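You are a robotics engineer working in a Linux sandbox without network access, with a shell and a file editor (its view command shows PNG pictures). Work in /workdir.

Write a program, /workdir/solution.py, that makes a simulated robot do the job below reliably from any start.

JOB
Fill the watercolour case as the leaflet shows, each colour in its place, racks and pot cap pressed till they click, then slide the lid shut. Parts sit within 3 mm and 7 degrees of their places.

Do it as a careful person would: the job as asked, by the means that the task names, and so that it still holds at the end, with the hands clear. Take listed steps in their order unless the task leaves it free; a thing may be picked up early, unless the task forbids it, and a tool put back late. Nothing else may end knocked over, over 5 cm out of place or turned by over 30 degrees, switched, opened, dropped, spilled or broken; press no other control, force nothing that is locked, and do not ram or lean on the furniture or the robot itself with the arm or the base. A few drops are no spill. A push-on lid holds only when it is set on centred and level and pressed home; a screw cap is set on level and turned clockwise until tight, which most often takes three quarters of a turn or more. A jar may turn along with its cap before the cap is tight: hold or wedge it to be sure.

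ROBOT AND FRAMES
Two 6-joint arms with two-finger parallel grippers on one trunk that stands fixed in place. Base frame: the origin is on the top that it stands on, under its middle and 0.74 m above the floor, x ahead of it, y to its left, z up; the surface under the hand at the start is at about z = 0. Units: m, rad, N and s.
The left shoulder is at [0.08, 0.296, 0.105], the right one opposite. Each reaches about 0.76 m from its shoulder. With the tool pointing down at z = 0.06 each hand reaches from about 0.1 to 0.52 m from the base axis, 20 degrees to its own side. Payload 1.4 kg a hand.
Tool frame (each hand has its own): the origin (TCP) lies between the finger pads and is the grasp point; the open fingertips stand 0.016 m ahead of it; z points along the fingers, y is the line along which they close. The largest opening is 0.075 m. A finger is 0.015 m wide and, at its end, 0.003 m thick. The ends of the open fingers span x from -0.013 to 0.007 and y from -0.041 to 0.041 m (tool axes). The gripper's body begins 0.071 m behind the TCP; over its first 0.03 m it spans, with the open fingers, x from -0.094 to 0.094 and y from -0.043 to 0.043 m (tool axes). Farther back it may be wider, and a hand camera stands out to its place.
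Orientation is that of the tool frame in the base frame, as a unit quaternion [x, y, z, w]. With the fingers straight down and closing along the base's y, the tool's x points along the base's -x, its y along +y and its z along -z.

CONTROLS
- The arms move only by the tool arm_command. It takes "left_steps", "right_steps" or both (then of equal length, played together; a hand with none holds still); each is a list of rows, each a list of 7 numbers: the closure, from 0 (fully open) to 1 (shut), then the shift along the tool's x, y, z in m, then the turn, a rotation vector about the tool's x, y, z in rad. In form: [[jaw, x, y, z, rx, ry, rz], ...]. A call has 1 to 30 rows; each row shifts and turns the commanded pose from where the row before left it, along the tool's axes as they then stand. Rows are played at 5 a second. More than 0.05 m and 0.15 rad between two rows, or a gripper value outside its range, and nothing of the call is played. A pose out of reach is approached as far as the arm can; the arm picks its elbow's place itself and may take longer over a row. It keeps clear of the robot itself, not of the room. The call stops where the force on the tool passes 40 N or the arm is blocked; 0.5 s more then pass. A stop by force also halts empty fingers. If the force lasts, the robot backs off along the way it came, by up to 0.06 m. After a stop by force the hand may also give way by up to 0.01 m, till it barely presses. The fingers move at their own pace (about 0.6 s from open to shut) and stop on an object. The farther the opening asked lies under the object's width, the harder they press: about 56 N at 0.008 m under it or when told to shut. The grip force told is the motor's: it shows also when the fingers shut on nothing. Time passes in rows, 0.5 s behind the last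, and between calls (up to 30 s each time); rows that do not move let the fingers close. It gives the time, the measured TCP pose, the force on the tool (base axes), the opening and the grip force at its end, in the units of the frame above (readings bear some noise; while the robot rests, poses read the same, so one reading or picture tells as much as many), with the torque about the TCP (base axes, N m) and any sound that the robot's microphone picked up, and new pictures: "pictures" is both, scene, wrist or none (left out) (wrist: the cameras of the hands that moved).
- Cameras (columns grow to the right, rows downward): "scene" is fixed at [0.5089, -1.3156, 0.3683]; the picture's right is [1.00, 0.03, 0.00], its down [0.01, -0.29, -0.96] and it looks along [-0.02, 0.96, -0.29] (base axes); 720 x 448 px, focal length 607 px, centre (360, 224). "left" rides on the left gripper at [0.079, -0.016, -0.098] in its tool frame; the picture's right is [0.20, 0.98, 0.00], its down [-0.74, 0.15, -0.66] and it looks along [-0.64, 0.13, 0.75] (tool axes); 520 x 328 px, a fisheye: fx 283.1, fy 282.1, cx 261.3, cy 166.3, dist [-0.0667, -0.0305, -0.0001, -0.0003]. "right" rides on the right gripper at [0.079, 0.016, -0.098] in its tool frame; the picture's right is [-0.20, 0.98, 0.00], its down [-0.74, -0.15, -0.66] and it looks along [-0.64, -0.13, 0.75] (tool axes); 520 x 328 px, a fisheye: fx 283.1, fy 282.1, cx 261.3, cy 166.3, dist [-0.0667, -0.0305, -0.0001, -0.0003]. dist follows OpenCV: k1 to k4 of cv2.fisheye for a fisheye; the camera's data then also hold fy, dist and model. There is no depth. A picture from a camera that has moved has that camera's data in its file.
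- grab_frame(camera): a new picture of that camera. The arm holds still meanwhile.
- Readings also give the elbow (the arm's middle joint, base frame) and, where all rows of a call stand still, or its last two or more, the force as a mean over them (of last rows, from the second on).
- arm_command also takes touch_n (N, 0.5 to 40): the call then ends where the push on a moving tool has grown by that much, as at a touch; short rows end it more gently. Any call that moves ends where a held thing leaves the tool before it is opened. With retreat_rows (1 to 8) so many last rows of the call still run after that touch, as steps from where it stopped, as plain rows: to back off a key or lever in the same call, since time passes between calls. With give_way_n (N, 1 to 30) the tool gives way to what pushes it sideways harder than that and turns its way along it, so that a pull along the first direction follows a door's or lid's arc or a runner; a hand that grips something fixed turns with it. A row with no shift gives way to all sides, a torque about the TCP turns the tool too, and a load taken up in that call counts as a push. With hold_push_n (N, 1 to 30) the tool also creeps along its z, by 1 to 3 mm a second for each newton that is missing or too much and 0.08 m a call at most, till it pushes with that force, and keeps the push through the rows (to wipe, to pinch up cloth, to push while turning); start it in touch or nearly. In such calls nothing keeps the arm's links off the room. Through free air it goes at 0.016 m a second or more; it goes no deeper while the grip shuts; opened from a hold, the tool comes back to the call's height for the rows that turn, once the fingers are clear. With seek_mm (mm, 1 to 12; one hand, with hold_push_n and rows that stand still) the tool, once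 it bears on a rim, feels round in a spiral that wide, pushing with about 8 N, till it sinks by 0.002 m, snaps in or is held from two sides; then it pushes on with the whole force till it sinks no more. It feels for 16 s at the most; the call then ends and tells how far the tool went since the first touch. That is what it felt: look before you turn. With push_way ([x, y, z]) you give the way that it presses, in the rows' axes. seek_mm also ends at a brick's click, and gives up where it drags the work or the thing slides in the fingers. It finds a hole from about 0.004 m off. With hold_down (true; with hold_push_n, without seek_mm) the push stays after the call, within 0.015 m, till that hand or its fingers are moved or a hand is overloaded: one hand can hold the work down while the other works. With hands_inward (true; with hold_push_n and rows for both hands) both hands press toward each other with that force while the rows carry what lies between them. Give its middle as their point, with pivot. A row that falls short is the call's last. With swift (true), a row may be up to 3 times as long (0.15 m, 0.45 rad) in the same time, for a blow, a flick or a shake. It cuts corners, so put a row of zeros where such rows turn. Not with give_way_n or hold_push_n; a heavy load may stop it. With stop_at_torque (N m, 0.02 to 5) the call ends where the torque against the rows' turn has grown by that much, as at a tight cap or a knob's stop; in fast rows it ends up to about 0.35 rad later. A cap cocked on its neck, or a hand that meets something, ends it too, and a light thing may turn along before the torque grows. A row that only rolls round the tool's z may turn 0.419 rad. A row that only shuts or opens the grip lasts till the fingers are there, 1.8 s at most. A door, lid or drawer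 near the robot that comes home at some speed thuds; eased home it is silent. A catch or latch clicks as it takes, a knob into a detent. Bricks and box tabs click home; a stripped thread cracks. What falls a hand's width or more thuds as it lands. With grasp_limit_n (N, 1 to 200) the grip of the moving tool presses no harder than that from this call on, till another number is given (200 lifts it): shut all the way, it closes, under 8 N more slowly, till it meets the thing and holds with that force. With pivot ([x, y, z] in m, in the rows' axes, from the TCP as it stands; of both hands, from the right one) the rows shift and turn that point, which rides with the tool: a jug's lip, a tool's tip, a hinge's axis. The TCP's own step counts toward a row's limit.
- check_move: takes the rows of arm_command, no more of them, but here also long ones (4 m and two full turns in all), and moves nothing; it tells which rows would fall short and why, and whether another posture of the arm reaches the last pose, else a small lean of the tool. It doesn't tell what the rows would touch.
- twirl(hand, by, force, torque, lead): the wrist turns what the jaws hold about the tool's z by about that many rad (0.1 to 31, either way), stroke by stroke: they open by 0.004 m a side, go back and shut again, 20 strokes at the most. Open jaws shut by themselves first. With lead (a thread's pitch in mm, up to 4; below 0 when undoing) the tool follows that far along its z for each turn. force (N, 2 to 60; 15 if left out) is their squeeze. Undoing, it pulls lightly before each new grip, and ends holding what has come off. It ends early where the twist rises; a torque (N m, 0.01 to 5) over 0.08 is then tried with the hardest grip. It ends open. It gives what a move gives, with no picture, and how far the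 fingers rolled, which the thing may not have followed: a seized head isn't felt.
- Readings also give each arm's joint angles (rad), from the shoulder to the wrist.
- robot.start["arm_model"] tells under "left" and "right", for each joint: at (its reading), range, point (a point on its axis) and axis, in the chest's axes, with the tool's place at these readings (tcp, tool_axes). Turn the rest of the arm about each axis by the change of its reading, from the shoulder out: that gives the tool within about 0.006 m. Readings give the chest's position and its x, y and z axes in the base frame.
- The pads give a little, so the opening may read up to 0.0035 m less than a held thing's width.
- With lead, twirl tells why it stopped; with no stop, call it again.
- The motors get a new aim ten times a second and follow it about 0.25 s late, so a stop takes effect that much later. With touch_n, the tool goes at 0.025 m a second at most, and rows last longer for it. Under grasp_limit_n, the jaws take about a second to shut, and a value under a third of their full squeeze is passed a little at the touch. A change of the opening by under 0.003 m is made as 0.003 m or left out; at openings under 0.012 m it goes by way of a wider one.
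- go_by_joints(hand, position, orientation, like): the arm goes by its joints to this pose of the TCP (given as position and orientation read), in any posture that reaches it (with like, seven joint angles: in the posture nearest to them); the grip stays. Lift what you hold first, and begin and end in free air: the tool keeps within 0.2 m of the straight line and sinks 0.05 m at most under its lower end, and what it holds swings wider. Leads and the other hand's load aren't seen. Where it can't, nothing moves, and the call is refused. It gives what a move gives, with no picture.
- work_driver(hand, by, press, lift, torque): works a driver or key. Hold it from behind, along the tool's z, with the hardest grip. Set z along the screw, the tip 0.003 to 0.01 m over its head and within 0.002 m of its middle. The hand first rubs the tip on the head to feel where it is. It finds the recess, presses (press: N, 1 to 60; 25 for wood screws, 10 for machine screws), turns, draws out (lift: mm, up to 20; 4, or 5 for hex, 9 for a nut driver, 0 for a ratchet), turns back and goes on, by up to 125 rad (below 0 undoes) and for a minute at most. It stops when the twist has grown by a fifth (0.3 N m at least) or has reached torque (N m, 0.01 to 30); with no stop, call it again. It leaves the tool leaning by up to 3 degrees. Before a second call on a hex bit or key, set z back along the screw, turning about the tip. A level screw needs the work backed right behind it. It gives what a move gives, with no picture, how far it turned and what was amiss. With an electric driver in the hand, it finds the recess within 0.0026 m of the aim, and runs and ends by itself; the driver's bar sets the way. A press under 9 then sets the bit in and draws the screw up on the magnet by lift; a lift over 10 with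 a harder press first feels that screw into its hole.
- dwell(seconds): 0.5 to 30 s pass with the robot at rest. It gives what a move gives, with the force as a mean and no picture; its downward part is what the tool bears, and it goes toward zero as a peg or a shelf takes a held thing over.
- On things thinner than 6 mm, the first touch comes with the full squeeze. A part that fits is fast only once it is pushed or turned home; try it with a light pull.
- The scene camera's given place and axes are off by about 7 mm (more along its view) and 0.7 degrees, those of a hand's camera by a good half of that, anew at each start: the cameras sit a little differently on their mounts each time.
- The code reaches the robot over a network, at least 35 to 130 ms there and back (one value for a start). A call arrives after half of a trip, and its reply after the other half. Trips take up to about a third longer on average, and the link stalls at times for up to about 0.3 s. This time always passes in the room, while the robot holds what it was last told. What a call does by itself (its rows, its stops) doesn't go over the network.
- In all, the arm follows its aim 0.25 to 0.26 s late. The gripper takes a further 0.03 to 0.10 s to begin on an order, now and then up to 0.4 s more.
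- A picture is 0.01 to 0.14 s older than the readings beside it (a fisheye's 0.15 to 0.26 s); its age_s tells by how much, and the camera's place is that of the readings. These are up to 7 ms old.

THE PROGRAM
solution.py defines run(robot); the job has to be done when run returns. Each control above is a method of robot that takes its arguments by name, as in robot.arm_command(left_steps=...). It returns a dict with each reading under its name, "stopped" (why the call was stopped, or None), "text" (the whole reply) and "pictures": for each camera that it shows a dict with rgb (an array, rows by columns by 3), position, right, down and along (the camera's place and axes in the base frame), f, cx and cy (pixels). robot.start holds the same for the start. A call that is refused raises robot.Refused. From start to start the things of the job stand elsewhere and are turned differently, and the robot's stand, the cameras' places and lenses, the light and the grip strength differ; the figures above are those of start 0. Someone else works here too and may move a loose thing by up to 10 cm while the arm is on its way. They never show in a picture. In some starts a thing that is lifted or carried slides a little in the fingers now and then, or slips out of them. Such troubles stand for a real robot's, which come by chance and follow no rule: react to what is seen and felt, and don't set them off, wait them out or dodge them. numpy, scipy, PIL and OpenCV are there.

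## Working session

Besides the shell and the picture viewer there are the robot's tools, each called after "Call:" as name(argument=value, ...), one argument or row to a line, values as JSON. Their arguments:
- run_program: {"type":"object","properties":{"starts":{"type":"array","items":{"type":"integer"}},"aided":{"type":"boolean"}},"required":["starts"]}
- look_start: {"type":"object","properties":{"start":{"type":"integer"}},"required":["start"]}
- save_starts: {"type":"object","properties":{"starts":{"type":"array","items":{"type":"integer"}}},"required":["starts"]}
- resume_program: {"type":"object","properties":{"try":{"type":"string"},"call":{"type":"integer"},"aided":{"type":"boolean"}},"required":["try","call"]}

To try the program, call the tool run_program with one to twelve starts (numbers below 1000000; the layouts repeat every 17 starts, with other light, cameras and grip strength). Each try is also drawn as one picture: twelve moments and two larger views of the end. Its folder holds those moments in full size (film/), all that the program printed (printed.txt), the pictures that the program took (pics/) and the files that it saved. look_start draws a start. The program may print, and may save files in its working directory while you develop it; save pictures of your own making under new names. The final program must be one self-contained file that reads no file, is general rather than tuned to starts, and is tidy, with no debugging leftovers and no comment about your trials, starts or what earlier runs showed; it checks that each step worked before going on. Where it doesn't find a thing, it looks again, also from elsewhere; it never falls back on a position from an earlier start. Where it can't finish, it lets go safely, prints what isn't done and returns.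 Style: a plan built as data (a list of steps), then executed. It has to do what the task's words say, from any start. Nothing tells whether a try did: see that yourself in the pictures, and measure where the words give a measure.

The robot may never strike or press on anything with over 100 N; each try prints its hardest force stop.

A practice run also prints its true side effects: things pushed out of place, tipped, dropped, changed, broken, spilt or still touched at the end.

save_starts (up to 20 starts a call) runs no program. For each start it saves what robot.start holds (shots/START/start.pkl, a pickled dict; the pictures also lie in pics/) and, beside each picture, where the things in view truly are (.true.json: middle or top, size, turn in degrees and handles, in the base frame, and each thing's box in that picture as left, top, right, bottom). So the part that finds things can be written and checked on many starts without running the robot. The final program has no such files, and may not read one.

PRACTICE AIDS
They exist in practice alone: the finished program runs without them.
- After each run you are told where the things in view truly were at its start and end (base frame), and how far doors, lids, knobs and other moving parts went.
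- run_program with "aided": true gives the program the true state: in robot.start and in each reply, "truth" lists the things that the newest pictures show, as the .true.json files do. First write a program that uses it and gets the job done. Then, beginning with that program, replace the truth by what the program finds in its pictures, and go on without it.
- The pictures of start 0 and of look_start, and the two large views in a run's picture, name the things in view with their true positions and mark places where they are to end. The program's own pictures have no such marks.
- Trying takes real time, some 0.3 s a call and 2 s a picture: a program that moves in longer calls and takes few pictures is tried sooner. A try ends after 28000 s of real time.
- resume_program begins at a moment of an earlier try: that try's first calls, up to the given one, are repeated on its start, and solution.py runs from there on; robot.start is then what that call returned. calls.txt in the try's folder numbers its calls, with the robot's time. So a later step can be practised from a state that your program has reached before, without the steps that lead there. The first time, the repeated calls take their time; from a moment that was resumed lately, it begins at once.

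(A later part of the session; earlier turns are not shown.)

```bash
cd /workdir; cat src/b_vision.py
```

```text
# ---------------------------------------------------------------- pictures

class View:
    """A picture, its lens, the camera's pose T and the pixels that show nothing of use."""

    def __init__(self, picture):
        self.rgb = np.asarray(picture["rgb"])
        self.focal = np.array([picture["f"], picture.get("fy", picture["f"])])
        self.centre = np.array([picture["cx"], picture["cy"]])
        self.dist = picture.get("dist")
        axes = np.array([picture["right"], picture["down"], picture["along"]]).T
        self.T = pose(picture["position"], Rotation.from_matrix(axes).as_matrix())
        rows, columns = np.indices(self.rgb.shape[:2])
        self.off_lens = np.zeros(self.rgb.shape[:2], bool)
        if self.dist is not None:
            self.off_lens = np.hypot(columns - self.centre[0], rows - self.centre[1]) > 0.88 * self.focal[0]
        self.blocked = self.off_lens.copy()
        self.gain = np.ones(3, np.float32)
        self._tone = None

    @property
    def eye(self):
        return self.T[:3, 3]

    @property
    def tone(self):
        """The white-balanced picture on a square-root scale, on which grain is about even."""
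        if self._tone is None:
            smooth = cv2.GaussianBlur(self.rgb.astype(np.float32), (0, 0), 0.6)
            self._tone = np.sqrt(smooth * self.gain + 4)
        return self._tone

    def balance(self, gain):
        self.gain, self._tone = np.float32(gain), None

    def project(self, points):
        local = (points - self.T[:3, 3]) @ self.T[:3, :3]
        if self.dist is None:
            return local[..., :2] / np.maximum(local[..., 2:], 1e-3) * self.focal + self.centre
        radius = np.hypot(local[..., 0], local[..., 1]) + 1e-12
        angle = np.arctan2(radius, local[..., 2])
        bent = np.minimum(angle, 1.2) ** 2
        bent = angle * np.polyval([*self.dist[::-1], 1], bent)
        return local[..., :2] * (bent / radius)[..., None] * self.focal + self.centre

    def sees(self, pixels, blocked=None):
        blocked = self.blocked if blocked is None else blocked
        u, v = np.round(pixels[..., 0]).astype(int), np.round(pixels[..., 1]).astype(int)
        height, width = blocked.shape
        inside = (u > 1) & (u < width - 2) & (v > 1) & (v < height - 2)
        return inside & ~blocked[np.clip(v, 0, height - 1), np.clip(u, 0, width - 1)]

    def cover(self, hulls, margin=2):
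        """The pixels covered by convex bodies, each given by its corners."""
        mask = np.zeros(self.blocked.shape, np.uint8)
        for corners in hulls:
            points = (corners[:, None] + np.linspace(0, 1, 5)[:, None, None, None]
                      * (corners[None] - corners[:, None])).reshape(-1, 3)
            points = points[unit(points - self.eye) @ self.T[:3, 2] > 0.2]
            if len(points) > 2:
                cv2.fillConvexPoly(mask, cv2.convexHull(np.int32(self.project(points) + 0.5)), 1)
        return cv2.dilate(mask, np.ones((2 * margin + 1,) * 2, np.uint8)) > 0

    def without(self, hulls):
        """The same view with these convex bodies in the way."""
        view = copy(self)
        view._tone, view.blocked = self.tone, self.blocked | self.cover(hulls, 1)
        return view

    def cover_balls(self, balls):
        mask = np.zeros(self.blocked.shape, np.uint8)
        rays = balls[:, :3] - self.eye
        for ball, ray, pixel in zip(balls, rays, self.project(balls[:, :3])):
            if unit(ray) @ self.T[:3, 2] > 0.3:
                radius = int(1.25 * self.focal[0] * ball[3] / norm(ray)) + 3
                cv2.circle(mask, (int(pixel[0]), int(pixel[1])), radius, 1, -1)
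        return mask > 0


def sample(image, pixels, how=cv2.INTER_LINEAR):
    grid = np.float32(pixels if pixels.ndim == 3 else pixels[None])
    values = cv2.remap(image, grid[..., 0], grid[..., 1], how, borderMode=cv2.BORDER_REPLICATE)
    return values if pixels.ndim == 3 else values[0]


def warmth(tone):
    """Log of red over blue: above zero on wood, below it on the boards."""
    return 2 * np.log(tone[..., 0] / tone[..., 2])


def likeness(tone, colour):
    """From 0 to 1, how much pixels look like a colour, lit or in shadow."""
    ratio = 2 * np.log(tone / colour)
    light = ratio.mean(-1, keepdims=True)
    spread = 0.12 + 0.35 * np.std(2 * np.log(colour))
    return np.exp(-((ratio - light) ** 2).mean(-1) / (2 * spread ** 2) - light[..., 0] ** 2 / (2 * 0.55 ** 2))


# ---------------------------------------------------------------- wire models
# A wire is an array of rows (point, tangent, look). Seen from outside, the face that an edge
# bounds lies to the left of its tangent, and the look tells how that face shows against the rest.

ANY, BRIGHT, DARK, LINE, PAINTED, WARM, COOL = range(7)


def edge(a, b, look=ANY, step=4.0):
    """Samples along a straight edge given in mm."""
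    a, b = np.array(a, float), np.array(b, float)
    count = max(2, int(round(norm(b - a) / step)))
    along = (np.arange(count)[:, None] + 0.5) / count
    return np.c_[MM * (a + along * (b - a)), np.tile(unit(b - a), (count, 1)), np.full(count, look)]


def loop(corners, look, step=4.0):
    return np.vstack([edge(a, b, look, step) for a, b in zip(corners, np.roll(corners, -1, 0))])


def rectangle(half_x, half_y, z, x=0.0, y=0.0):
    return np.array([[x + i * half_x, y + j * half_y, z] for i, j in ((1, -1), (1, 1), (-1, 1), (-1, -1))])


def ring(radius, z, look, x=0.0, y=0.0, count=32):
    c, s = np.cos(np.arange(count) * 2 * np.pi / count), np.sin(np.arange(count) * 2 * np.pi / count)
    return np.c_[MM * (x + radius * c), MM * (y + radius * s), np.full(count, MM * z), -s, c, 0 * c, np.full(count, look)]


def facing(wire, eye):
    """Which samples of a level, anticlockwise outline lie on sides that the eye sees."""
    return (np.cross(wire[:, 3:6], UP) * (eye - wire[:, :3])).sum(1) > 0


def silhouette(half_x, half_y, low, high, eye, look, step):
    """The level edges that outline an upright box: low on the near sides, high on the far ones."""
    wire = loop(rectangle(half_x, half_y, high), look, step)
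    wire[facing(wire, eye), 2] = MM * low
    return wire


def behind(points, eye, boxes):
    """Which points are hidden from the eye by any of the boxes (low, high; mm)."""
    way = eye - points
    way[np.abs(way) < 1e-9] = 1e-9
    hidden = np.zeros(len(points), bool)
    for low, high in boxes:
        a, b = (MM * (np.array(low) + 0.2) - points) / way, (MM * (np.array(high) - 0.2) - points) / way
        hidden |= np.minimum(np.maximum(a, b).min(1), 1) > np.maximum(np.minimum(a, b).max(1), 0)
    return hidden


def box_corners(low, high):
    return np.array([[x, y, z] for x in (low[0], high[0]) for y in (low[1], high[1]) for z in (low[2], high[2])])


# The case in mm: x runs to its open end, y to the row of warm colours.
CASE_LENGTH, CASE_WIDTH, CASE_HEIGHT = 128, 75, 51
INNER_LENGTH, INNER_WIDTH, SILL, FLOOR, DECK, DECK_EDGE = 120, 65, 41.6, 13, 18.4, 44
GROOVE = (42.7, 47.2)
POT_SEAT, WELL_SEATS = (83, 27.8), ((64, -30.1), (102, -30.1))
RACK_SEATS = ((-41.7, 26), (-41.7, -26))
CASE_WALLS = [((-CASE_LENGTH, INNER_WIDTH, 0), (CASE_LENGTH, CASE_WIDTH, CASE_HEIGHT)),
              ((-CASE_LENGTH, -CASE_WIDTH, 0), (CASE_LENGTH, -INNER_WIDTH, CASE_HEIGHT)),
              ((-CASE_LENGTH, -CASE_WIDTH, 0), (-INNER_LENGTH, CASE_WIDTH, CASE_HEIGHT)),
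              ((INNER_LENGTH, -CASE_WIDTH, 0), (CASE_LENGTH, CASE_WIDTH, SILL)),
              ((-CASE_LENGTH, -CASE_WIDTH, 0), (CASE_LENGTH, CASE_WIDTH, FLOOR)),
              ((DECK_EDGE, -CASE_WIDTH, 0), (CASE_LENGTH, CASE_WIDTH, DECK))]
BOARD_SIZE, BOARD_HEIGHT = (156.4, 132), 6
LEAFLET_WIDTH, LEAFLET_TOP = 211.5, (146, 266)


def case_outline(eye, up=UP):
    wire = silhouette(CASE_LENGTH, CASE_WIDTH, 0, CASE_HEIGHT, eye, WARM, 5)
    sill = (wire[:, 0] > MM * (CASE_LENGTH - 0.1)) & (np.abs(wire[:, 1]) < MM * INNER_WIDTH) & (wire[:, 2] > 0)
    wire[sill, 2] = MM * SILL
    return wire[~behind(wire[:, :3], eye, CASE_WALLS)]


def case_edges():
    a, b, top, x, y = CASE_LENGTH, CASE_WIDTH, CASE_HEIGHT, INNER_LENGTH, INNER_WIDTH
    lines = [((a, b, top), (-a, b, top)), ((-a, b, top), (-a, -b, top)), ((-a, -b, top), (a, -b, top)),
             ((a, -y, SILL), (a, y, SILL)), ((x, -y, SILL), (x, y, SILL))]
    floor = [((DECK_EDGE, y, FLOOR), (-x, y, FLOOR)), ((-x, y, FLOOR), (-x, -y, FLOOR)),
             ((-x, -y, FLOOR), (DECK_EDGE, -y, FLOOR)), ((DECK_EDGE, -y, DECK), (x, -y, DECK)),
             ((x, -y, DECK), (x, y, DECK)), ((x, y, DECK), (DECK_EDGE, y, DECK))]
    return np.vstack([edge(*line) for line in lines] + [edge(*line, BRIGHT) for line in floor]
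                     + [loop(rectangle(a, b, 0), DARK, 6)])


CASE_EDGES = case_edges()
CASE_MOUTH = loop(rectangle(INNER_LENGTH, INNER_WIDTH, CASE_HEIGHT)[::-1], ANY)
CASE_MOUTH = CASE_MOUTH[CASE_MOUTH[:, 0] < MM * (INNER_LENGTH - 0.1)]


def case_wire(eye, up=UP):
    seats = [ring(19.5, DECK, DARK, *POT_SEAT)] + [ring(16.5, DECK, DARK, *seat) for seat in WELL_SEATS]
    mouth = CASE_MOUTH.copy()
    inside = facing(mouth, eye)     # there the groove's lower edge shows better than the rim
    mouth[inside, 2], mouth[inside, 6] = MM * GROOVE[0], DARK
    wire = np.vstack([CASE_EDGES, mouth] + seats)
    return wire[~behind(wire[:, :3], eye, CASE_WALLS)]


def board_outline(eye, up=UP):
    return silhouette(*BOARD_SIZE, 0, BOARD_HEIGHT, eye, COOL, 6)


def board_wire(eye, up=UP):
    wire = silhouette(*BOARD_SIZE, 0, BOARD_HEIGHT, eye, DARK, 5)
    wire[wire[:, 2] > 0, 6] = ANY
    return wire


def leaflet_corners():
    (back, top), half = LEAFLET_TOP, LEAFLET_WIDTH
    return np.array([[0, half, 0], [0, -half, 0], [back, -half, top], [back, half, top]], float)


def leaflet_wire(eye, up=UP):
    return loop(leaflet_corners(), BRIGHT, 8)


PAN_BODY, PAINT = (10, 15, 10.5), (9.5, 14.5, 12.7)


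def pan_wire(eye, up=UP):
    """The paint's outline and the edges of the white body, whichever way up the pan lies."""
    wires = []
    if eye[2] > MM * PAINT[2] + 0.15 * norm(eye):
        wires.append(silhouette(*PAINT[:2], PAN_BODY[2], PAINT[2], eye, PAINTED, 2.2))
    half = np.array(PAN_BODY) / (1, 1, 2)
    middle = half * UP
    shown = {(axis, sign): sign * (eye[axis] / MM - middle[axis]) > half[axis] + 0.06 * norm(eye) / MM
             for axis in range(3) for sign in (1, -1)}
    for (axis, sign), visible in shown.items():
        if not visible or (axis, sign) == (2, 1):
            continue
        normal, u = sign * np.eye(3)[axis], np.eye(3)[(axis + 1) % 3]
        for out in (u, np.cross(normal, u), -u, -np.cross(normal, u)):
            other = (int(np.argmax(np.abs(out))), int(round(out.sum())))
            along, spot = np.cross(normal, out) * half, middle + (normal + out) * half
            if normal @ up > 0.7:
                wires.append(edge(spot - along, spot + along, BRIGHT, 2.2))
                if other == (2, 1) and not wires[0][0, 6] == PAINTED:
                    spot = (normal + UP) * PAINT
                    wires.append(edge(spot - 0.9 * along, spot + 0.9 * along, ANY, 2.2))
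            elif not shown[other] and other != (2, 1):
                wires.append(edge(spot - along, spot + along, ANY, 3))
    return np.vstack(wires)


RACK, CELL, CELL_PITCH, CELL_FLOOR = (61.5, 18.5, 10), (10.6, 15.6), 24, 2


def rack_top():
    cells = [loop(rectangle(*CELL, RACK[2], CELL_PITCH * i)[::-1], BRIGHT, 3.5) for i in range(-2, 3)]
    return np.vstack([loop(rectangle(*RACK), BRIGHT, 3)] + cells)


RACK_TOP = rack_top()


def rack_wire(eye, up=UP):
    return RACK_TOP


WELL, POT, CAP = (16.2, 17), (18.8, 24), (20.7, 10)
WELL_MOUTH = 13.6


def cylinder_wire(radius, height, eye, top, bottom=ANY):
    """The outline of a cylinder; top and bottom are the looks of its ends when they face the eye."""
    wires = []
    for z, look, sign in ((height, top, 1), (0, bottom, -1)):
        end = ring(radius, z, look, count=44) * (1, 1, 1, sign, sign, 1, 1)
        if sign * (eye[2] - MM * z) < 0.1 * norm(eye):
            end = ring(radius, z, ANY)
            end = end[facing(end, eye)]
        wires.append(end)
    if norm(eye[:2]) > 2.5 * MM * radius:
        for sign in (1, -1):
            angle = np.arctan2(eye[1], eye[0]) + sign * np.arccos(MM * radius / norm(eye[:2]))
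            x, y = radius * np.cos(angle), radius * np.sin(angle)
            wires.append(edge((x, y, 0), (x, y, height), ANY, 3.5))
    return np.vstack(wires)


def well_wire(eye, up=UP):
    mouth = ring(WELL_MOUTH, WELL[1], BRIGHT) * (1, 1, 1, -1, -1, -1, 1)
    return np.vstack([cylinder_wire(*WELL, eye, BRIGHT, BRIGHT)] + [mouth] * bool(eye[2] > 0.3 * norm(eye)))


def pot_wire(eye, up=UP):
    return cylinder_wire(*POT, eye, ANY)


def cap_wire(eye, up=UP):
    return cylinder_wire(*CAP, eye, PAINTED, PAINTED)


BRUSH_RADIUS, BRUSH_BUTT, BRUSH_NECK, BRUSH_FERRULE, BRUSH_TIP = 4.0, -78, 41, 64.5, 79


def brush_wire(eye, up=UP):
    """The outline of the handle, ferrule and hair; the origin lies on the axis, x runs to the tip."""
    side = BRUSH_RADIUS * unit(np.cross(eye, (1, 0, 0)))
    top = BRUSH_RADIUS * unit(eye * (0, 1, 1))
    butt, neck, end, tip = np.outer([BRUSH_BUTT + BRUSH_RADIUS, BRUSH_NECK, BRUSH_FERRULE, BRUSH_TIP - 3], (1, 0, 0))
    away = BRUSH_RADIUS * unit(np.cross(eye - MM * butt, side))
    return np.vstack([edge(butt - side, neck - side, PAINTED), edge(neck + side, butt + side, PAINTED),
                      edge(neck + top - 0.5 * side, neck + top + 0.5 * side, PAINTED, 0.7),
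                      edge(butt + away + 0.25 * side, butt + away - 0.25 * side, PAINTED, 0.6),
                      edge(neck - side, end - side), edge(end + side, neck + side),
                      edge(end - side, tip - 0.2 * side, ANY, 2.5), edge(tip + 0.2 * side, end + side, ANY, 2.5)])


LID, LID_BAND, HANDLE = (123.5, 68.5, 3.6), (119.3, 61.2), (21.4, 7, 21)


def lid_wire(eye, up=UP):
    """The clear lid shows by its handle and a white band, which from afar is a mere line."""
    band = [loop(rectangle(*LID_BAND, LID[2]), LINE)]
    if norm(eye) < 0.22:
        band = [loop(rectangle(*np.add(LID_BAND, 1.65 * side), LID[2])[::side], BRIGHT) for side in (1, -1)]
    return np.vstack(band + [loop(rectangle(*HANDLE), ANY, 2)])


# A finger's outline in mm from its pad: down the outer front edge, over the tip, up the back of the pad.
FINGER_EDGES = np.array([[[7, 21.6, -45], [7, 7.45, -11.1]], [[7, 7.45, -11.1], [7, 2.8, 15]],
                         [[7, 2.5, 16], [7, 0, 16]], [[-13.7, 0, 5], [-39, 0, -33]]])


def finger_wire(gap, eye):
    wires, gap = [], gap if gap > 0.0005 else -0.002
    for sign in (1, -1):
        pad_shown = gap > 0.02 and sign * eye[1] < gap / 2 - 0.012
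        for ends, step in zip(FINGER_EDGES[:3 + pad_shown], (2.1, 2.1, 0.5, 2.7)):
            wires.append(edge(*((ends + (0, gap / MM / 2, 0)) * (1, sign, 1))[::sign], DARK, step))
    return np.vstack(wires)


def finger_hulls(gap):
    tip = [[7, 0, 16], [7, 2.7, 16], [-6.5, 0, 16], [-6.5, 2.7, 16]]
    knee = [[7, 0, -11], [7, 7.5, -11], [-24.5, 0, -11], [-24.5, 7.5, -11]]
    root = [[7, 0, -70], [7, 25, -70], [7, 23.5, -49], [-61, 0, -65], [-61, 20, -65]]
    hulls = [(np.array(piece) + (0, gap / MM / 2, 0)) * (1, sign, 1)
             for piece in (tip + knee, knee + root) for sign in (1, -1)]
    return [MM * hull for hull in hulls + [box_corners((-90, -62, -85), (7, 62, -61))]]


# ---------------------------------------------------------------- fitting a wire to a picture

@dataclass
class Fit:
    T: np.ndarray
    score: float        # share of the visible samples that lie on an edge
    count: int          # visible samples
    info: np.ndarray    # what the picture alone tells about a nudge of T


def edge_strength(view, pixels, normals, looks, reach, blocked, paint):
    """Edges of the right look across each sample: their offsets in pixels and strengths, 0 to 1."""
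    coarse = max(1.0, reach / 8)
    steps = np.arange(-reach - 2.5 * coarse, reach + 2.6 * coarse, 0.5 * coarse)
    line = pixels[:, None] + steps[:, None] * normals[:, None]
    along = normals[:, None, ::-1] * (1.3, -1.3)
    profile = sum(sample(view.tone, line + k * along, cv2.INTER_CUBIC) for k in (-1, 0, 1)) / 3
    profile = np.maximum(profile, 1)
    change = profile[:, 5:-3] - profile[:, 3:-5]
    grey = profile.mean(2)
    inner, outer = profile[:, 8:], profile[:, :-8]
    size, rise = norm(change) / np.sqrt(3), change.mean(2)
    strength, trust = size.copy(), np.ones_like(size)
    for look in np.unique(looks):
        rows = looks == look
        if look in (BRIGHT, DARK):
            strength[rows] = rise[rows] * (1 if look == BRIGHT else -1)
        elif look == LINE:
            ridge = grey[rows, 4:-4] - 0.5 * (grey[rows, 8:] + grey[rows, :-8])
            sides = grey[rows, 4:-4] - np.maximum(grey[rows, 8:], grey[rows, :-8])
            strength[rows], trust[rows] = ridge, ramp(sides / np.maximum(ridge, 0.01), -0.3, 0.3)
        elif look == PAINTED and paint is not None:
            like = likeness(inner[rows], paint)
            trust[rows] = like * ramp(like - likeness(outer[rows], paint), -0.2, 0.15)
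        elif look in (WARM, COOL):
            mask = ramp((1 if look == WARM else -1) * warmth(profile[rows]), 0.1, 0.35)
            strength[rows] = 2 * (mask[:, 5:-3] - mask[:, 3:-5])
    free = view.sees(line, blocked)
    free = free[:, 2:-6] & free[:, 6:-2]
    before, here, after = strength[:, :-2], strength[:, 1:-1], strength[:, 2:]
    peak = (here > before) & (here >= after) & (here > 0.06) & free[:, 1:-1]
    offsets = steps[5:-5] + 0.25 * coarse * (before - after) / np.minimum(before - 2 * here + after, -1e-9)
    here = np.maximum(here, 0)
    return np.where(peak, offsets, 0), peak * trust[:, 1:-1] * here ** 2 / (here ** 2 + 0.2 ** 2)


def fit(view, wire_of, T, spread, reaches=(8, 5, 3, 2), paint=None, blocked=None, hidden=None, start=None):
    """The pose near T at which a wire lies on the picture's edges.

    spread holds the doubt in T as six deviations or as a covariance, both for a nudge.
    """
    blocked = view.blocked if blocked is None else blocked
    prior = np.diag(1 / np.square(spread)) if np.ndim(spread) == 1 else np.linalg.inv(spread)
    now = T if start is None else start
    for reach in np.repeat(reaches, 2):
        wire = wire_of(apply(inv(now), view.eye), now[2, :3])
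        points = apply(now, wire[:, :3])
        pixels = view.project(points)
        shown = view.sees(pixels, blocked)
        if hidden is not None:
            shown &= ~hidden(points, view.eye)
        if shown.sum() < 6:
            return Fit(now, 0.0, 0, np.zeros((6, 6)))
        wire, points, pixels = wire[shown], points[shown], pixels[shown]
        slopes = np.stack([view.project(points + 1e-5 * e) - pixels for e in np.eye(3)], 2) / 1e-5
        tangents = unit(np.einsum("nij,nj->ni", slopes, wire[:, 3:6] @ now[:3, :3].T))
        normals = tangents[:, ::-1] * (1, -1)
        across = np.einsum("ni,nij->nj", normals, slopes)
        J = np.c_[across, np.cross(points - now[:3, 3], across)]
        offsets, strengths = edge_strength(view, pixels, normals, wire[:, 6], reach + 1, blocked, paint)
        step, rows, moved = np.zeros(6), np.arange(len(J)), between(T, now)
        for _ in range(5):
            misses = offsets - (J @ step)[:, None]
            weights = strengths * np.exp(-0.5 * (misses / (reach / 2.5)) ** 2)
            best = weights.argmax(1)
            weight = weights[rows, best] / (0.3 + 0.1 * reach) ** 2
            info = J.T @ (J * weight[:, None])
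            step = np.linalg.solve(info + prior, J.T @ (weight * offsets[rows, best]) - prior @ moved)
        now = nudge(now, step)
    return Fit(now, float(weights[rows, best].mean()), len(J), info)
```

```bash
cd /workdir; cat src/f_parts.py src/g_room.py src/h_survey.py
```

```text
# ---------------------------------------------------------------- the parts and how to find them

# Tones on a scale on which the table has TABLE_TONE.
TABLE_TONE, WHITE = 12, {None: (15.5, 15.3, 15.5)}
PAINTS = {"yellow": (17.3, 16, 8.1), "orange": (17.1, 12.1, 7.2), "red": (14.7, 8.2, 8.4), "pink": (17.1, 13, 15),
          "purple": (11.5, 8.9, 13.2), "blue": (8, 9.8, 15.4), "teal": (7.8, 13.8, 14.5), "green": (8.6, 13.1, 8.3),
          "brown": (11.4, 9.4, 8.1), "black": (8.6, 8.5, 8.5)}
TOP_TONES = {"rack": (13.9, 13.8, 14.1), "well": (13.2, 13.1, 13.2), "pot": (11.9, 12, 12.3),
             "cap": (7.5, 9.6, 13.8), "brush": (13, 8.3, 8.5)}


def unlike(tone, colour):
    """The squared distance of a tone from a colour, in units of what shade and glare do to it."""
    seen, wanted = np.log(tone), np.log(colour)
    light = seen.mean(-1) - wanted.mean()
    hue = wanted - wanted.mean()
    off = seen - wanted - light[..., None]
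    paler = off @ unit(hue)
    return (light / 0.13) ** 2 + (paler / (0.03 + 0.22 * norm(hue))) ** 2 + (norm(off) ** 2 - paler ** 2) / 0.035 ** 2


def upright(x, y, z):
    return (-x, -y, 0), (x, y, z)


class Kind:
    """A sort of part: its wire, its boxes in mm, the turns that leave it the same and the ways it can lie."""

    def __init__(self, name, count, wire, boxes, symmetry, turns=(), patch=None, propped=0, weight=0.0, outline=None, warmth=0):
        self.name, self.count, self.wire, self.boxes, self.symmetry = name, count, wire, boxes, symmetry
        self.patch = patch          # where its paint shows, in mm: half length, half width, height
        self.propped = propped      # how high over the board it is laid out
        self.weight = weight        # in N, where it matters
        self.outline, self.warmth = outline, warmth     # a large thing's wire against the table, and the sign of its colour
        self.round = len(symmetry) > 2 and symmetry[1, 2, 2] == 1
        low, high = MM * np.array(boxes[0])
        self.middle, self.half = (low + high) / 2, (high - low) / 2
        self.corners = MM * np.vstack([box_corners(*box) for box in boxes])
        self.surface = np.c_[(*combinations(*(np.linspace(a, b, np.clip(int((b - a) / 0.001), 2, 45)) for a, b in zip(low, high))),)]
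        self.surface = self.surface[box_distance(self.surface, low, high) > -1e-6]
        if self.round:
            self.surface = self.surface[norm(self.surface[:, :2]) <= high[0]]
        self.rim = np.vstack([ring(high[0] / MM, z, ANY) if self.round else loop(rectangle(*high[:2] / MM, z), ANY, 5)
                              for z in (low[2] / MM, high[2] / MM)])[:, :3]
        self.rests = [shift(z=-apply(turn @ pose(-self.middle), self.corners)[:, 2].min()) @ turn @ pose(-self.middle)
                      for turn in (np.eye(4), *turns)]
        radius = self.half.min()
        centres = combinations(*(np.linspace(a + radius, b - radius, 1 + int(np.ceil((b - a - 2 * radius) / 0.03 - 1e-6)))
                                 for a, b in zip(low, high)))
        self.balls = np.c_[(*centres, np.full(len(centres[0]), radius))]

    def upper_wire(self, eye, up=UP):
        """The wire without the low edges of a tall part, which a seat may hide."""
        wire = self.wire(eye, up)
        return wire[wire[:, 2] > self.middle[2] + 0.002] if self.half[2] > 0.006 and up[2] > 0.7 else wire


HALF_TURN, ALL_ROUND = np.array([0, np.pi]), np.arange(24) * 15 * DEG
ON_SIDE, ON_END, OVER = rot_y(np.pi / 2), rot_x(np.pi / 2), rot_y(np.pi)
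PAN_KIND = Kind("pan", 10, pan_wire, [upright(10, 15, 14)], rot_z(HALF_TURN), (ON_SIDE, ON_END, OVER), (6, 10, 13))
RACK_KIND = Kind("rack", 2, rack_wire, [upright(*RACK)], rot_z(HALF_TURN))
WELL_KIND = Kind("well", 2, well_wire, [upright(16, 16, 17)], rot_z(ALL_ROUND), (ON_SIDE,))
POT_KIND = Kind("pot", 1, pot_wire, [upright(19, 19, 24)], rot_z(ALL_ROUND), (ON_SIDE,))
CAP_KIND = Kind("cap", 1, cap_wire, [upright(CAP[0], *CAP)], rot_z(ALL_ROUND), (), (11, 11, 10))
BRUSH_KIND = Kind("brush", 1, brush_wire, [((-80, -4.5, -4.5), (80, 4.5, 4.5))], rot_x(ALL_ROUND), (), (35, 1, 3), 7.5)
LID_KIND = Kind("lid", 1, lid_wire, [upright(*LID), upright(*HANDLE)], rot_z(HALF_TURN), propped=7, weight=1.8)
CASE_KIND = Kind("case", 1, case_wire, [upright(CASE_LENGTH, CASE_WIDTH, CASE_HEIGHT)], rot_z([0]), outline=case_outline, warmth=1)
BOARD_KIND = Kind("board", 2, board_wire, [upright(*BOARD_SIZE, BOARD_HEIGHT)], rot_z([0]), weight=6, outline=board_outline, warmth=-1)
KINDS = (LID_KIND, RACK_KIND, BRUSH_KIND, CAP_KIND, WELL_KIND, POT_KIND, PAN_KIND)


@dataclass(eq=False)
class Part:
    kind: Kind
    T: np.ndarray
    score: float = 0.0
    tone: np.ndarray = None
    colour: str = None          # of a pan's paint, once that has been seen
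    seat: np.ndarray = None     # its pose in the case, once it is there
    drags: int = 0              # how often it has been dragged

    @property
    def middle(self):
        return apply(self.T, self.kind.middle)

    def overlaps(self, other):
        return any(box_distance(apply(inv(a.T), b.middle) - a.kind.middle, -a.kind.half, a.kind.half) < 0.9 * b.kind.half[:2].min()
                   for a, b in ((self, other), (other, self)))


def paint_at(view, kind, T):
    """The tone of a part's paint if it lies at T, or None where that doesn't show."""
    if kind.patch is None:
        return None
    if kind is not BRUSH_KIND and apply(inv(T), view.eye)[2] < MM * kind.patch[2] + 0.2 * norm(view.eye - T[:3, 3]):
        return None
    x, y = combinations(np.linspace(-1, 1, 5), np.linspace(-1, 1, 5))
    pixels = view.project(apply(T, MM * np.c_[x, y, 1 + 0 * x] * kind.patch))
    shown = view.sees(pixels)
    return np.median(sample(view.tone, pixels[shown]), 0) if shown.sum() > 5 else None


class Mosaic:
    """Several views merged into a plan of the edges that lie at a height over the ground."""
    STEP, WAYS = 0.0015, 12

    def __init__(self, views, ground, low, high, height):
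        x, y = np.meshgrid(*(np.arange(a, b, self.STEP) for a, b in zip(low, high)))
        self.points = np.dstack([x, y, ground(np.dstack([x, y, 0 * x]), 0.01) + height])
        edges, self.seen = np.zeros(x.shape + (2,), np.float32), np.zeros(x.shape, np.float32)
        for view in views:
            rows, columns = np.nonzero(worth(view, self.points[::8, ::8]) > 0.01)
            if len(rows) == 0:
                continue
            window = tuple(slice(max(0, 8 * i.min() - 8), 8 * i.max() + 8) for i in (rows, columns))
            weight = cv2.erode(np.float32(worth(view, self.points[window])), np.ones((3, 3)))
            plan = sample(view.tone, view.project(self.points[window]))
            gx, gy = (cv2.Sobel(plan, cv2.CV_32F, *order, scale=1 / 8) for order in ((1, 0), (0, 1)))
            tensor = np.dstack([(gx * gx - gy * gy).mean(2), 2 * (gx * gy).mean(2), (gx * gx + gy * gy).mean(2)])
            tensor = cv2.GaussianBlur(tensor, (0, 0), 0.9)
            edges[window] += tensor[..., :2] * (weight / (tensor[..., 2] + 0.16 ** 2))[..., None]
            self.seen[window] += weight
        edges /= self.seen[..., None] + 0.01
        angles = 2 * np.pi * np.arange(self.WAYS) / self.WAYS
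        self.maps = [np.pad(edges @ np.float32([-np.cos(a), -np.sin(a)]), 100) for a in angles]

    def peaks(self, wire, period):
        """The level poses that best fit a wire seen from above, the best first."""
        wire = wire[np.linspace(0, len(wire) - 1, min(len(wire), 56)).astype(int)]
        height, width = self.seen.shape
        best, turn = np.full((height, width), -1, np.float32), np.zeros((height, width))
        for yaw in np.arange(0, period + 1e-6, np.clip(0.003 / norm(wire[:, :2]).max(), 0.035, 0.17)):
            spots = np.round(apply(rot_z(yaw), wire[:, :3]) / self.STEP).astype(int) + 100
            ways = np.round((np.arctan2(wire[:, 4], wire[:, 3]) + yaw) * self.WAYS / np.pi).astype(int) % self.WAYS
            total = np.zeros((height, width), np.float32)
            for (u, v, _), way in zip(spots, ways):
                total += self.maps[way][v:v + height, u:u + width]
            turn[total > best] = yaw
            np.maximum(best, total, out=best)
        best /= len(wire)
        rows, columns = np.nonzero((best == cv2.dilate(best, np.ones((9, 9)))) & (best > 0.17))
        found = sorted(zip(best[rows, columns], rows, columns), reverse=True)[:80]
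        return [pose(self.points[r, c]) @ rot_z(turn[r, c]) for _, r, c in found]


# ---------------------------------------------------------------- the room and ways through it

WALL = 0.17
SLATS = [((13, y - 4, 0), (113, y + 4, 14)) for y in (75, -75)]
BRUSH_RESTS = [((-57, y - 3, 0), (-39, y + 3, 13.5)) for y in (55, -48)]
PRONGS = [((x - 2, y - 3, 0), (x + 2, y + 3, 20)) for x in (-55, -41) for y in (55, -48)]
FORKS = [((x - 3, -7.5, 0), (x + 3, 7.5, 34)) for x in (-110, 26.5)]
PARKED = np.array([0, -0.75, 2.15, 1.2, 0, 0])
HEADROOM = 0.02


def posture(reach, height, tilt):
    """The angles that hold the tool so far out and up, tilted outward by so many degrees."""
    return inverse(0.105 * UP, shift(reach, 0, height) @ rot_y(-tilt * DEG) @ DOWN)


def lifted(arm, q, height):
    """Angles near q that hold the tool about that much higher."""
    J = jacobian(arm.root, q, forward(arm.root, q)[:3, 3]) * np.array([1, 1, 1, 0.15, 0.15, 0.15])[:, None]
    return q + J.T @ np.linalg.solve(J @ J.T + 0.0005 * np.eye(6), np.r_[height * UP, 0, 0, 0])


class Room:
    """What is known to stand where, and how clear of it an arm stays."""

    def __init__(self, arms, bench):
        self.arms, self.bench = arms, bench
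        self.leaflet, self.leaflet_doubt = bench, (0.035, 0.15)
        balls = placed(inv(bench), np.vstack([arm.balls() for arm in arms]))
        self.wall = max(WALL, (balls[:, 0] + balls[:, 3]).max() + HEADROOM)     # the arms don't begin in it
        self.boards, self.case, self.parts = [], None, []
        self.mishaps = []       # the tool's poses at troubles, to be shunned
        self.random = np.random.default_rng(0)

    def other(self, arm):
        return self.arms[1 - self.arms.index(arm)]

    def look(self, arm):
        return arm.look(np.vstack([MAST_BALLS, arm_balls(arm.root, arm.q)[0], self.other(arm).balls()]))

    def put_case(self, T):
        self.case.T = level(T)
        for part in self.parts:
            if part.seat is not None:
                part.T = self.case.T @ part.seat

    def ground(self, points, soft=0.001, grow=0.0):
        """The height of the table or board under points."""
        half = MM * np.array(BOARD_SIZE) + grow
        beside = [box_distance(apply(inv(board.T), points)[..., :2], -half, half) for board in self.boards]
        return MM * BOARD_HEIGHT * ramp(np.min(beside, 0), soft, -soft)

    def furniture(self):
        """The boards and the case as boxes: a pose, and a low and a high corner in mm."""
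        if self.case is None:
            return [(self.bench, (-600, -750, 0), (0, 750, CASE_HEIGHT))]
        return ([(board.T, *board.kind.boxes[0]) for board in self.boards]
                + [(self.boards[1].T, *box) for box in SLATS + BRUSH_RESTS]
                + [(self.case.T, *box) for box in CASE_WALLS + FORKS])

    def boxes(self, skip=()):
        prongs = [(board.T, *box) for board in self.boards[1:] for box in PRONGS]
        return self.furniture() + prongs + [(part.T, *box) for part in self.parts if part not in skip for box in part.kind.boxes]

    def support(self, points, grow):
        """The height of what lies under points, loose parts aside, with each thing grown a little."""
        heights = np.zeros(len(points))
        for T, low, high in self.furniture() + [(part.T, *part.kind.boxes[0]) for part in self.parts if part.seat is not None]:
            over = box_distance(apply(inv(T), points)[:, :2], MM * np.array(low[:2]), MM * np.array(high[:2])) < grow
            heights[over] = np.maximum(heights[over], T[2, 3] + MM * high[2])
        return heights

    def settled(self, kind, T, grow=0.0):
        """The pose in which a part comes to rest if let down from the level pose T."""
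        points = apply(T, kind.surface)
        points = points[points[:, 2] < points[:, 2].min() + 0.0008]
        support = self.support(points, grow)
        middle, slope = apply(T, kind.middle), np.zeros(2)
        for step in (0.07, 0.012, 0.002):
            slopes = slope + step * np.c_[(*combinations(around(6, 1), around(6, 1)),)]
            lifts = (support - points[:, 2] - slopes @ (points - middle)[:, :2].T).max(1)
            best = (lifts + 0.0005 * norm(slopes)).argmin()
            slope = slopes[best]
        return pose(middle + lifts[best] * UP) @ rot((slope[1], -slope[0], 0)) @ pose(-middle) @ T

    def low_gap(self, balls, boxes):
        """The gap between balls and the table with these boxes on it, as far as it is small."""
        gaps = balls[..., 2] - balls[..., 3]
        low = gaps < MM * CASE_HEIGHT + 2 * HEADROOM
        near, least = balls[low], gaps[low]
        for T, *corners in boxes if len(near) else ():
            corners = MM * np.array(corners)
            centre, size = apply(T, corners.mean(0)), norm(corners[1] - corners[0]) / 2 + 2 * HEADROOM
            close = norm(near[:, :2] - centre[:2]) - near[:, 3] < size
            gap = box_distance(apply(inv(T), near[close, :3]), *corners) - near[close, 3]
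            least[close] = np.minimum(least[close], gap)
        gaps[low] = least
        return gaps.min(-1)

    def plan_gap(self, poses, outline, boxes):
        """Seen from above, how far an outline at each pose stays from boxes, the robot, the leaflet and the table's edge."""
        depth, width = np.array(self.leaflet_doubt) / MM
        boxes = boxes + [(pose(arm.root), *upright(*FOOT / MM)) for arm in self.arms] + [(np.eye(4), *upright(70, 70, 0))]
        boxes.append((self.leaflet, (-depth, -LEAFLET_WIDTH - width, 0), (300, LEAFLET_WIDTH + width, 0)))
        gaps, size = np.full(len(poses), 2 * HEADROOM), norm(outline).max() + 2 * HEADROOM
        for T, low, high, sign in [(*box, 1) for box in boxes] + [(self.bench, (-570, -700), (WALL / MM, 700), -1)]:
            def gap(points):
                return sign * box_distance(points[..., :2], MM * np.array(low[:2]), MM * np.array(high[:2]))
            near = (gaps > -0.03) & (gap(apply(inv(T), poses[:, :3, 3])) < size)
            gaps[near] = np.minimum(gaps[near], gap(apply(inv(T) @ poses[near], outline)).min(-1))
        return gaps

    def high_gap(self, balls):
        """The gap between balls and the leaflet, the wall and the camera mast."""
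        x, y, z = np.moveaxis(apply(inv(self.leaflet), balls[..., :3]), -1, 0)
        (back, top), (depth, width) = MM * np.array(LEAFLET_TOP), self.leaflet_doubt
        leaflet = np.max([(z * back - x * top) / np.hypot(back, top) - depth, np.abs(y) - MM * LEAFLET_WIDTH - width, z - top - depth], 0)
        wall = self.wall - apply(inv(self.bench), balls[..., :3])[..., 0]
        return np.minimum((np.minimum(leaflet, wall) - balls[..., 3]).min(-1), ball_gap(balls, MAST_BALLS))

    def clearance(self, arm, q, gap, load=None, boxes=None, planning=False):
        """How clear of everything an arm is at each of the angles q, with load as balls in the tool frame."""
        upper, fore, tool = arm_balls(arm.root, q)
        balls = hand_balls(arm.side, gap) if load is None else np.vstack([load, hand_balls(arm.side, gap)])
        hand = placed(tool, balls)
        whole = np.concatenate([hand[..., ::2, :], hand[..., -1:, :], fore, upper[..., 3:, :]], -2)
        other = self.other(arm)
        other = other.outline(self.parked(other) if planning else other.q)
        return np.min([self.low_gap(np.concatenate([hand, fore[..., -2:, :]], -2), self.boxes([arm.held]) if boxes is None else boxes),
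                       self.high_gap(whole), ball_gap(whole, other) - 0.008,
                       2 * arm.self_gap(q, gap), 0.7 * arm.slack(q)], 0)

    def route(self, arm, goal):
        """Angles that lead to goal with headroom, which is less only near the ends; short steps where it is small."""
        start, random = arm.q, self.random
        gap = max(arm.gap, arm.opening)
        boxes = self.boxes([arm.held]) + [(self.bench, (-600, -750, 0), (0, 750, CASE_HEIGHT - 15))]    # the case may be anywhere

        def paced(vias):
            path = [start, *vias, goal]
            legs = [np.linspace(a, b, 3 + int(40 * np.abs(a - b) @ (0.7, 0.6, 0.5, 0.3, 0.3, 0.15))) for a, b in zip(path, path[1:])]
            q = np.vstack(legs)
            if arm.slack(q).min() < min(0.01, arm.slack(start)):
                return None
            gaps = self.clearance(arm, q, gap, arm.load, boxes)
            needed = [gaps[end] - 0.002 + 0.03 * np.abs(q - q[end]).max(1) for end in (0, -1)]
            if np.any(gaps < np.minimum(np.min(needed, 0), HEADROOM)):
                return None
            poses = forward(arm.root, q)
            steps = between(poses[:-1], poses[1:])
            lengths = np.max([norm(steps[:, :3]), 0.3 * norm(steps[:, 3:]), 0.3 * np.abs(np.diff(q, axis=0)).max(1)], 0)
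            rows = np.r_[0, np.cumsum(lengths / np.clip(0.8 * gaps[1:], 0.01, 0.037))]
            return np.transpose([np.interp(np.linspace(0, rows[-1], int(rows[-1]) + 2)[1:], rows, angles) for angles in q.T])

        def folded(q, like):
            return np.r_[q[0], like[1:5], q[5]]

        tries = [[]]
        for height in (0.02, 0.045, 0.08, 0.13):
            a, b = lifted(arm, start, height), lifted(arm, goal, height)
            tries += [[a], [b], [a, b]]
        for like in (posture(0.3, 0.17, 8), posture(0.17, 0.16, 5), PARKED):
            for ends in ((start, goal), (lifted(arm, start, 0.06), lifted(arm, goal, 0.06))):
                a, b = (folded(q, like) for q in ends)
                tries += [[ends[0], *vias, ends[1]] for vias in ([a], [b], [a, b])]
        for count in [1] * 30 + [2] * 90:
            yaws = random.uniform(min(start[0], goal[0]) - 0.6, max(start[0], goal[0]) + 0.6, count)
            tries.append([np.r_[yaw, random.choice([PARKED, posture(random.uniform(0.16, 0.4), 0.17, 8)])[1:5],
                                random.choice([start[5], goal[5], random.uniform(-2, 2)])] for yaw in yaws])
        for vias in tries:
            if (path := paced(vias)) is not None:
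                return path
        raise Trouble(f"the {arm.name} arm has no free way")

    def travel(self, arm, goal, **options):
        arm.sync()
        arm.follow(self.route(arm, goal), **options)

    def parked(self, arm):
        """The angles that fold an arm over its base, turned away from the other one if there is room."""
        goals = PARKED + np.outer(arm.side * np.array([1.4, 1.7, 1.1, 2, 0.7, 2.3, 0.3, 0, -0.4, -0.8]), np.eye(6)[0])
        return goals[np.argmax([min(self.high_gap(arm.outline(q)), HEADROOM) for q in goals])]


# ---------------------------------------------------------------- looking over the bench

VIEWPOINTS = np.array([posture(*place) + (yaw * DEG, 0, 0, 0, 0, roll * DEG)
                       for place in ((0.16, 0.16, 5), (0.28, 0.17, 8), (0.40, 0.17, 12), (0.48, 0.17, 27), (0.55, 0.15, 38))
                       for yaw in range(-140, 141, 10) for roll in (0, 80, -80)])


def scan(room, arm, points, least, gaps=None):
    """Take pictures until one more would show fewer than least points that need it."""
    choices = VIEWPOINTS + room.random.uniform(-1, 1, VIEWPOINTS.shape) * (0.08, 0, 0, 0, 0.12, 0.15)
    choices = choices[room.clearance(arm, choices, FULL_GAP, arm.load) > HEADROOM]
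    shown = []
    for arm.probe.T in forward(arm.root, choices) @ arm.mount:
        rays = arm.probe.eye - points
        shown.append(arm.probe.sees(arm.probe.project(points)) * ramp(norm(rays), 0.46, 0.38) * ramp(unit(rays)[:, 2], 0.55, 0.68))
    need, shown, chosen, views = np.ones(len(points)), np.array(shown), [], []
    while np.minimum(shown, need).sum(1).max() >= least:
        best = np.minimum(shown, need).sum(1).argmax()
        chosen.append(best)
        need, shown[best] = np.maximum(need - 0.75 * shown[best], 0), 0
    while chosen:
        chosen.sort(key=lambda k: np.abs((choices[k] - arm.q) * (2, 1, 1, 1, 1, 0.7)).max())
        arm.opening = gaps[len(views) % len(gaps)] if gaps else arm.opening
        try:
            way = room.route(arm, choices[chosen.pop(0)])
        except Trouble:
            continue
        arm.follow(way, still=2)
        views.append(room.look(arm))
    return views


def bench_points(room):
    """Points all over the part of the table where things may lie."""
    x, y = combinations(np.arange(-0.54, 0.05, 0.03), np.arange(-0.51, 0.52, 0.03))
    points = apply(room.bench, np.c_[x, y, 0.01 + 0 * x])[(x < 0) | (np.abs(y) > 0.22)]
    reach = np.min([norm(points[:, :2] - arm.root[:2]) for arm in room.arms], 0)
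    return points[(reach > 0.06) & (reach < 0.8) & (norm(points[:, :2]) > 0.07)]


def showing(views, point, least=0.0):
    """The views that show a point, the best first."""
    return sorted((view for view in views if worth(view, point) > least), key=lambda view: -worth(view, point))


def calibrate(room, views):
    """Work out the arms' errors and where the boards, the case and the leaflet stand."""
    calibration = Calibration(room.arms)
    room.boards = [calibration.add(Part(BOARD_KIND, room.bench @ place), (0.04, 0.04, 0.1)) for place in BOARD_PLACES]

    def refine(landmarks, *passes):
        for coarse in passes:
            for view in views:
                view.arm.locate(view)
                for landmark in landmarks:
                    calibration.sight(view, landmark, coarse)
            calibration.solve(5)
        for view in views:
            view.arm.locate(view)
            view.arm.mask(view)

    for arm in room.arms:
        own = [view for view in views if view.arm is arm]
        if own:
            arm.gain = grey_gain(np.vstack([view.rgb for view in own]), np.vstack([~view.blocked for view in own]))
        for view in own[:6]:
            arm.locate(view)
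            calibration.sight(view, None)
            calibration.solve(1)
    refine([])
    refine(room.boards, True, True)
    T = find_box(views, room.bench, CASE_KIND, room.bench @ shift(-0.25), 0.25, 90)
    if T is None:
        raise Trouble("the case was not found")
    room.case = calibration.add(Part(CASE_KIND, T), (0.02, 0.02, 0.1))
    refine(room.boards + [room.case], True, True)
    room.case.T = calibration.guesses[-1] = open_end(room.case.T, views)
    refine(room.boards + [room.case], False, False)
    T = find_leaflet(views, room.bench)
    if T is not None:
        room.leaflet, room.leaflet_doubt = T, (0.005, 0.005)
        room.bench, room.wall = T @ shift(y=(inv(T) @ room.bench)[1, 3]), WALL


def open_end(T, views):
    """Of a pose of the case and the same turned end for end, the one that fits the pictures."""
    def agreement(T):
        fits = [fit(view, case_wire, T, (0.003,) * 3 + (0.01,) * 3) for view in showing(views, T[:3, 3])[:5]]
        return sum(found.score * found.count for found in fits)
    return max(T, T @ rot_z(np.pi), key=agreement)


def relocate(room, thing, views):
    """The pose of the case or of a board that may have been moved."""
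    kind = thing.kind
    T = find_box(views, room.bench, kind, thing.T, *(0.2, 90) if kind is CASE_KIND else (0.1, 25))
    if T is None:
        raise Trouble(f"the {kind.name} was not found")
    for wire, doubt, reaches in ((kind.outline, 0.01, (24, 14, 8, 5)), (kind.wire, 0.003, (6, 4, 2.5))):
        for view in showing(views, T[:3, 3])[:4][::-1]:
            found = fit(view, wire, T, (doubt, doubt, 0.002, 0.01, 0.01, 6 * doubt), reaches)
            note("relocate %.2f n %d" % (found.score, found.count), between(T, found.T))
            if found.score > 0.4:
                T = level(found.T)
        if kind is CASE_KIND and wire is kind.outline:
            T = open_end(T, views)
    return T
```

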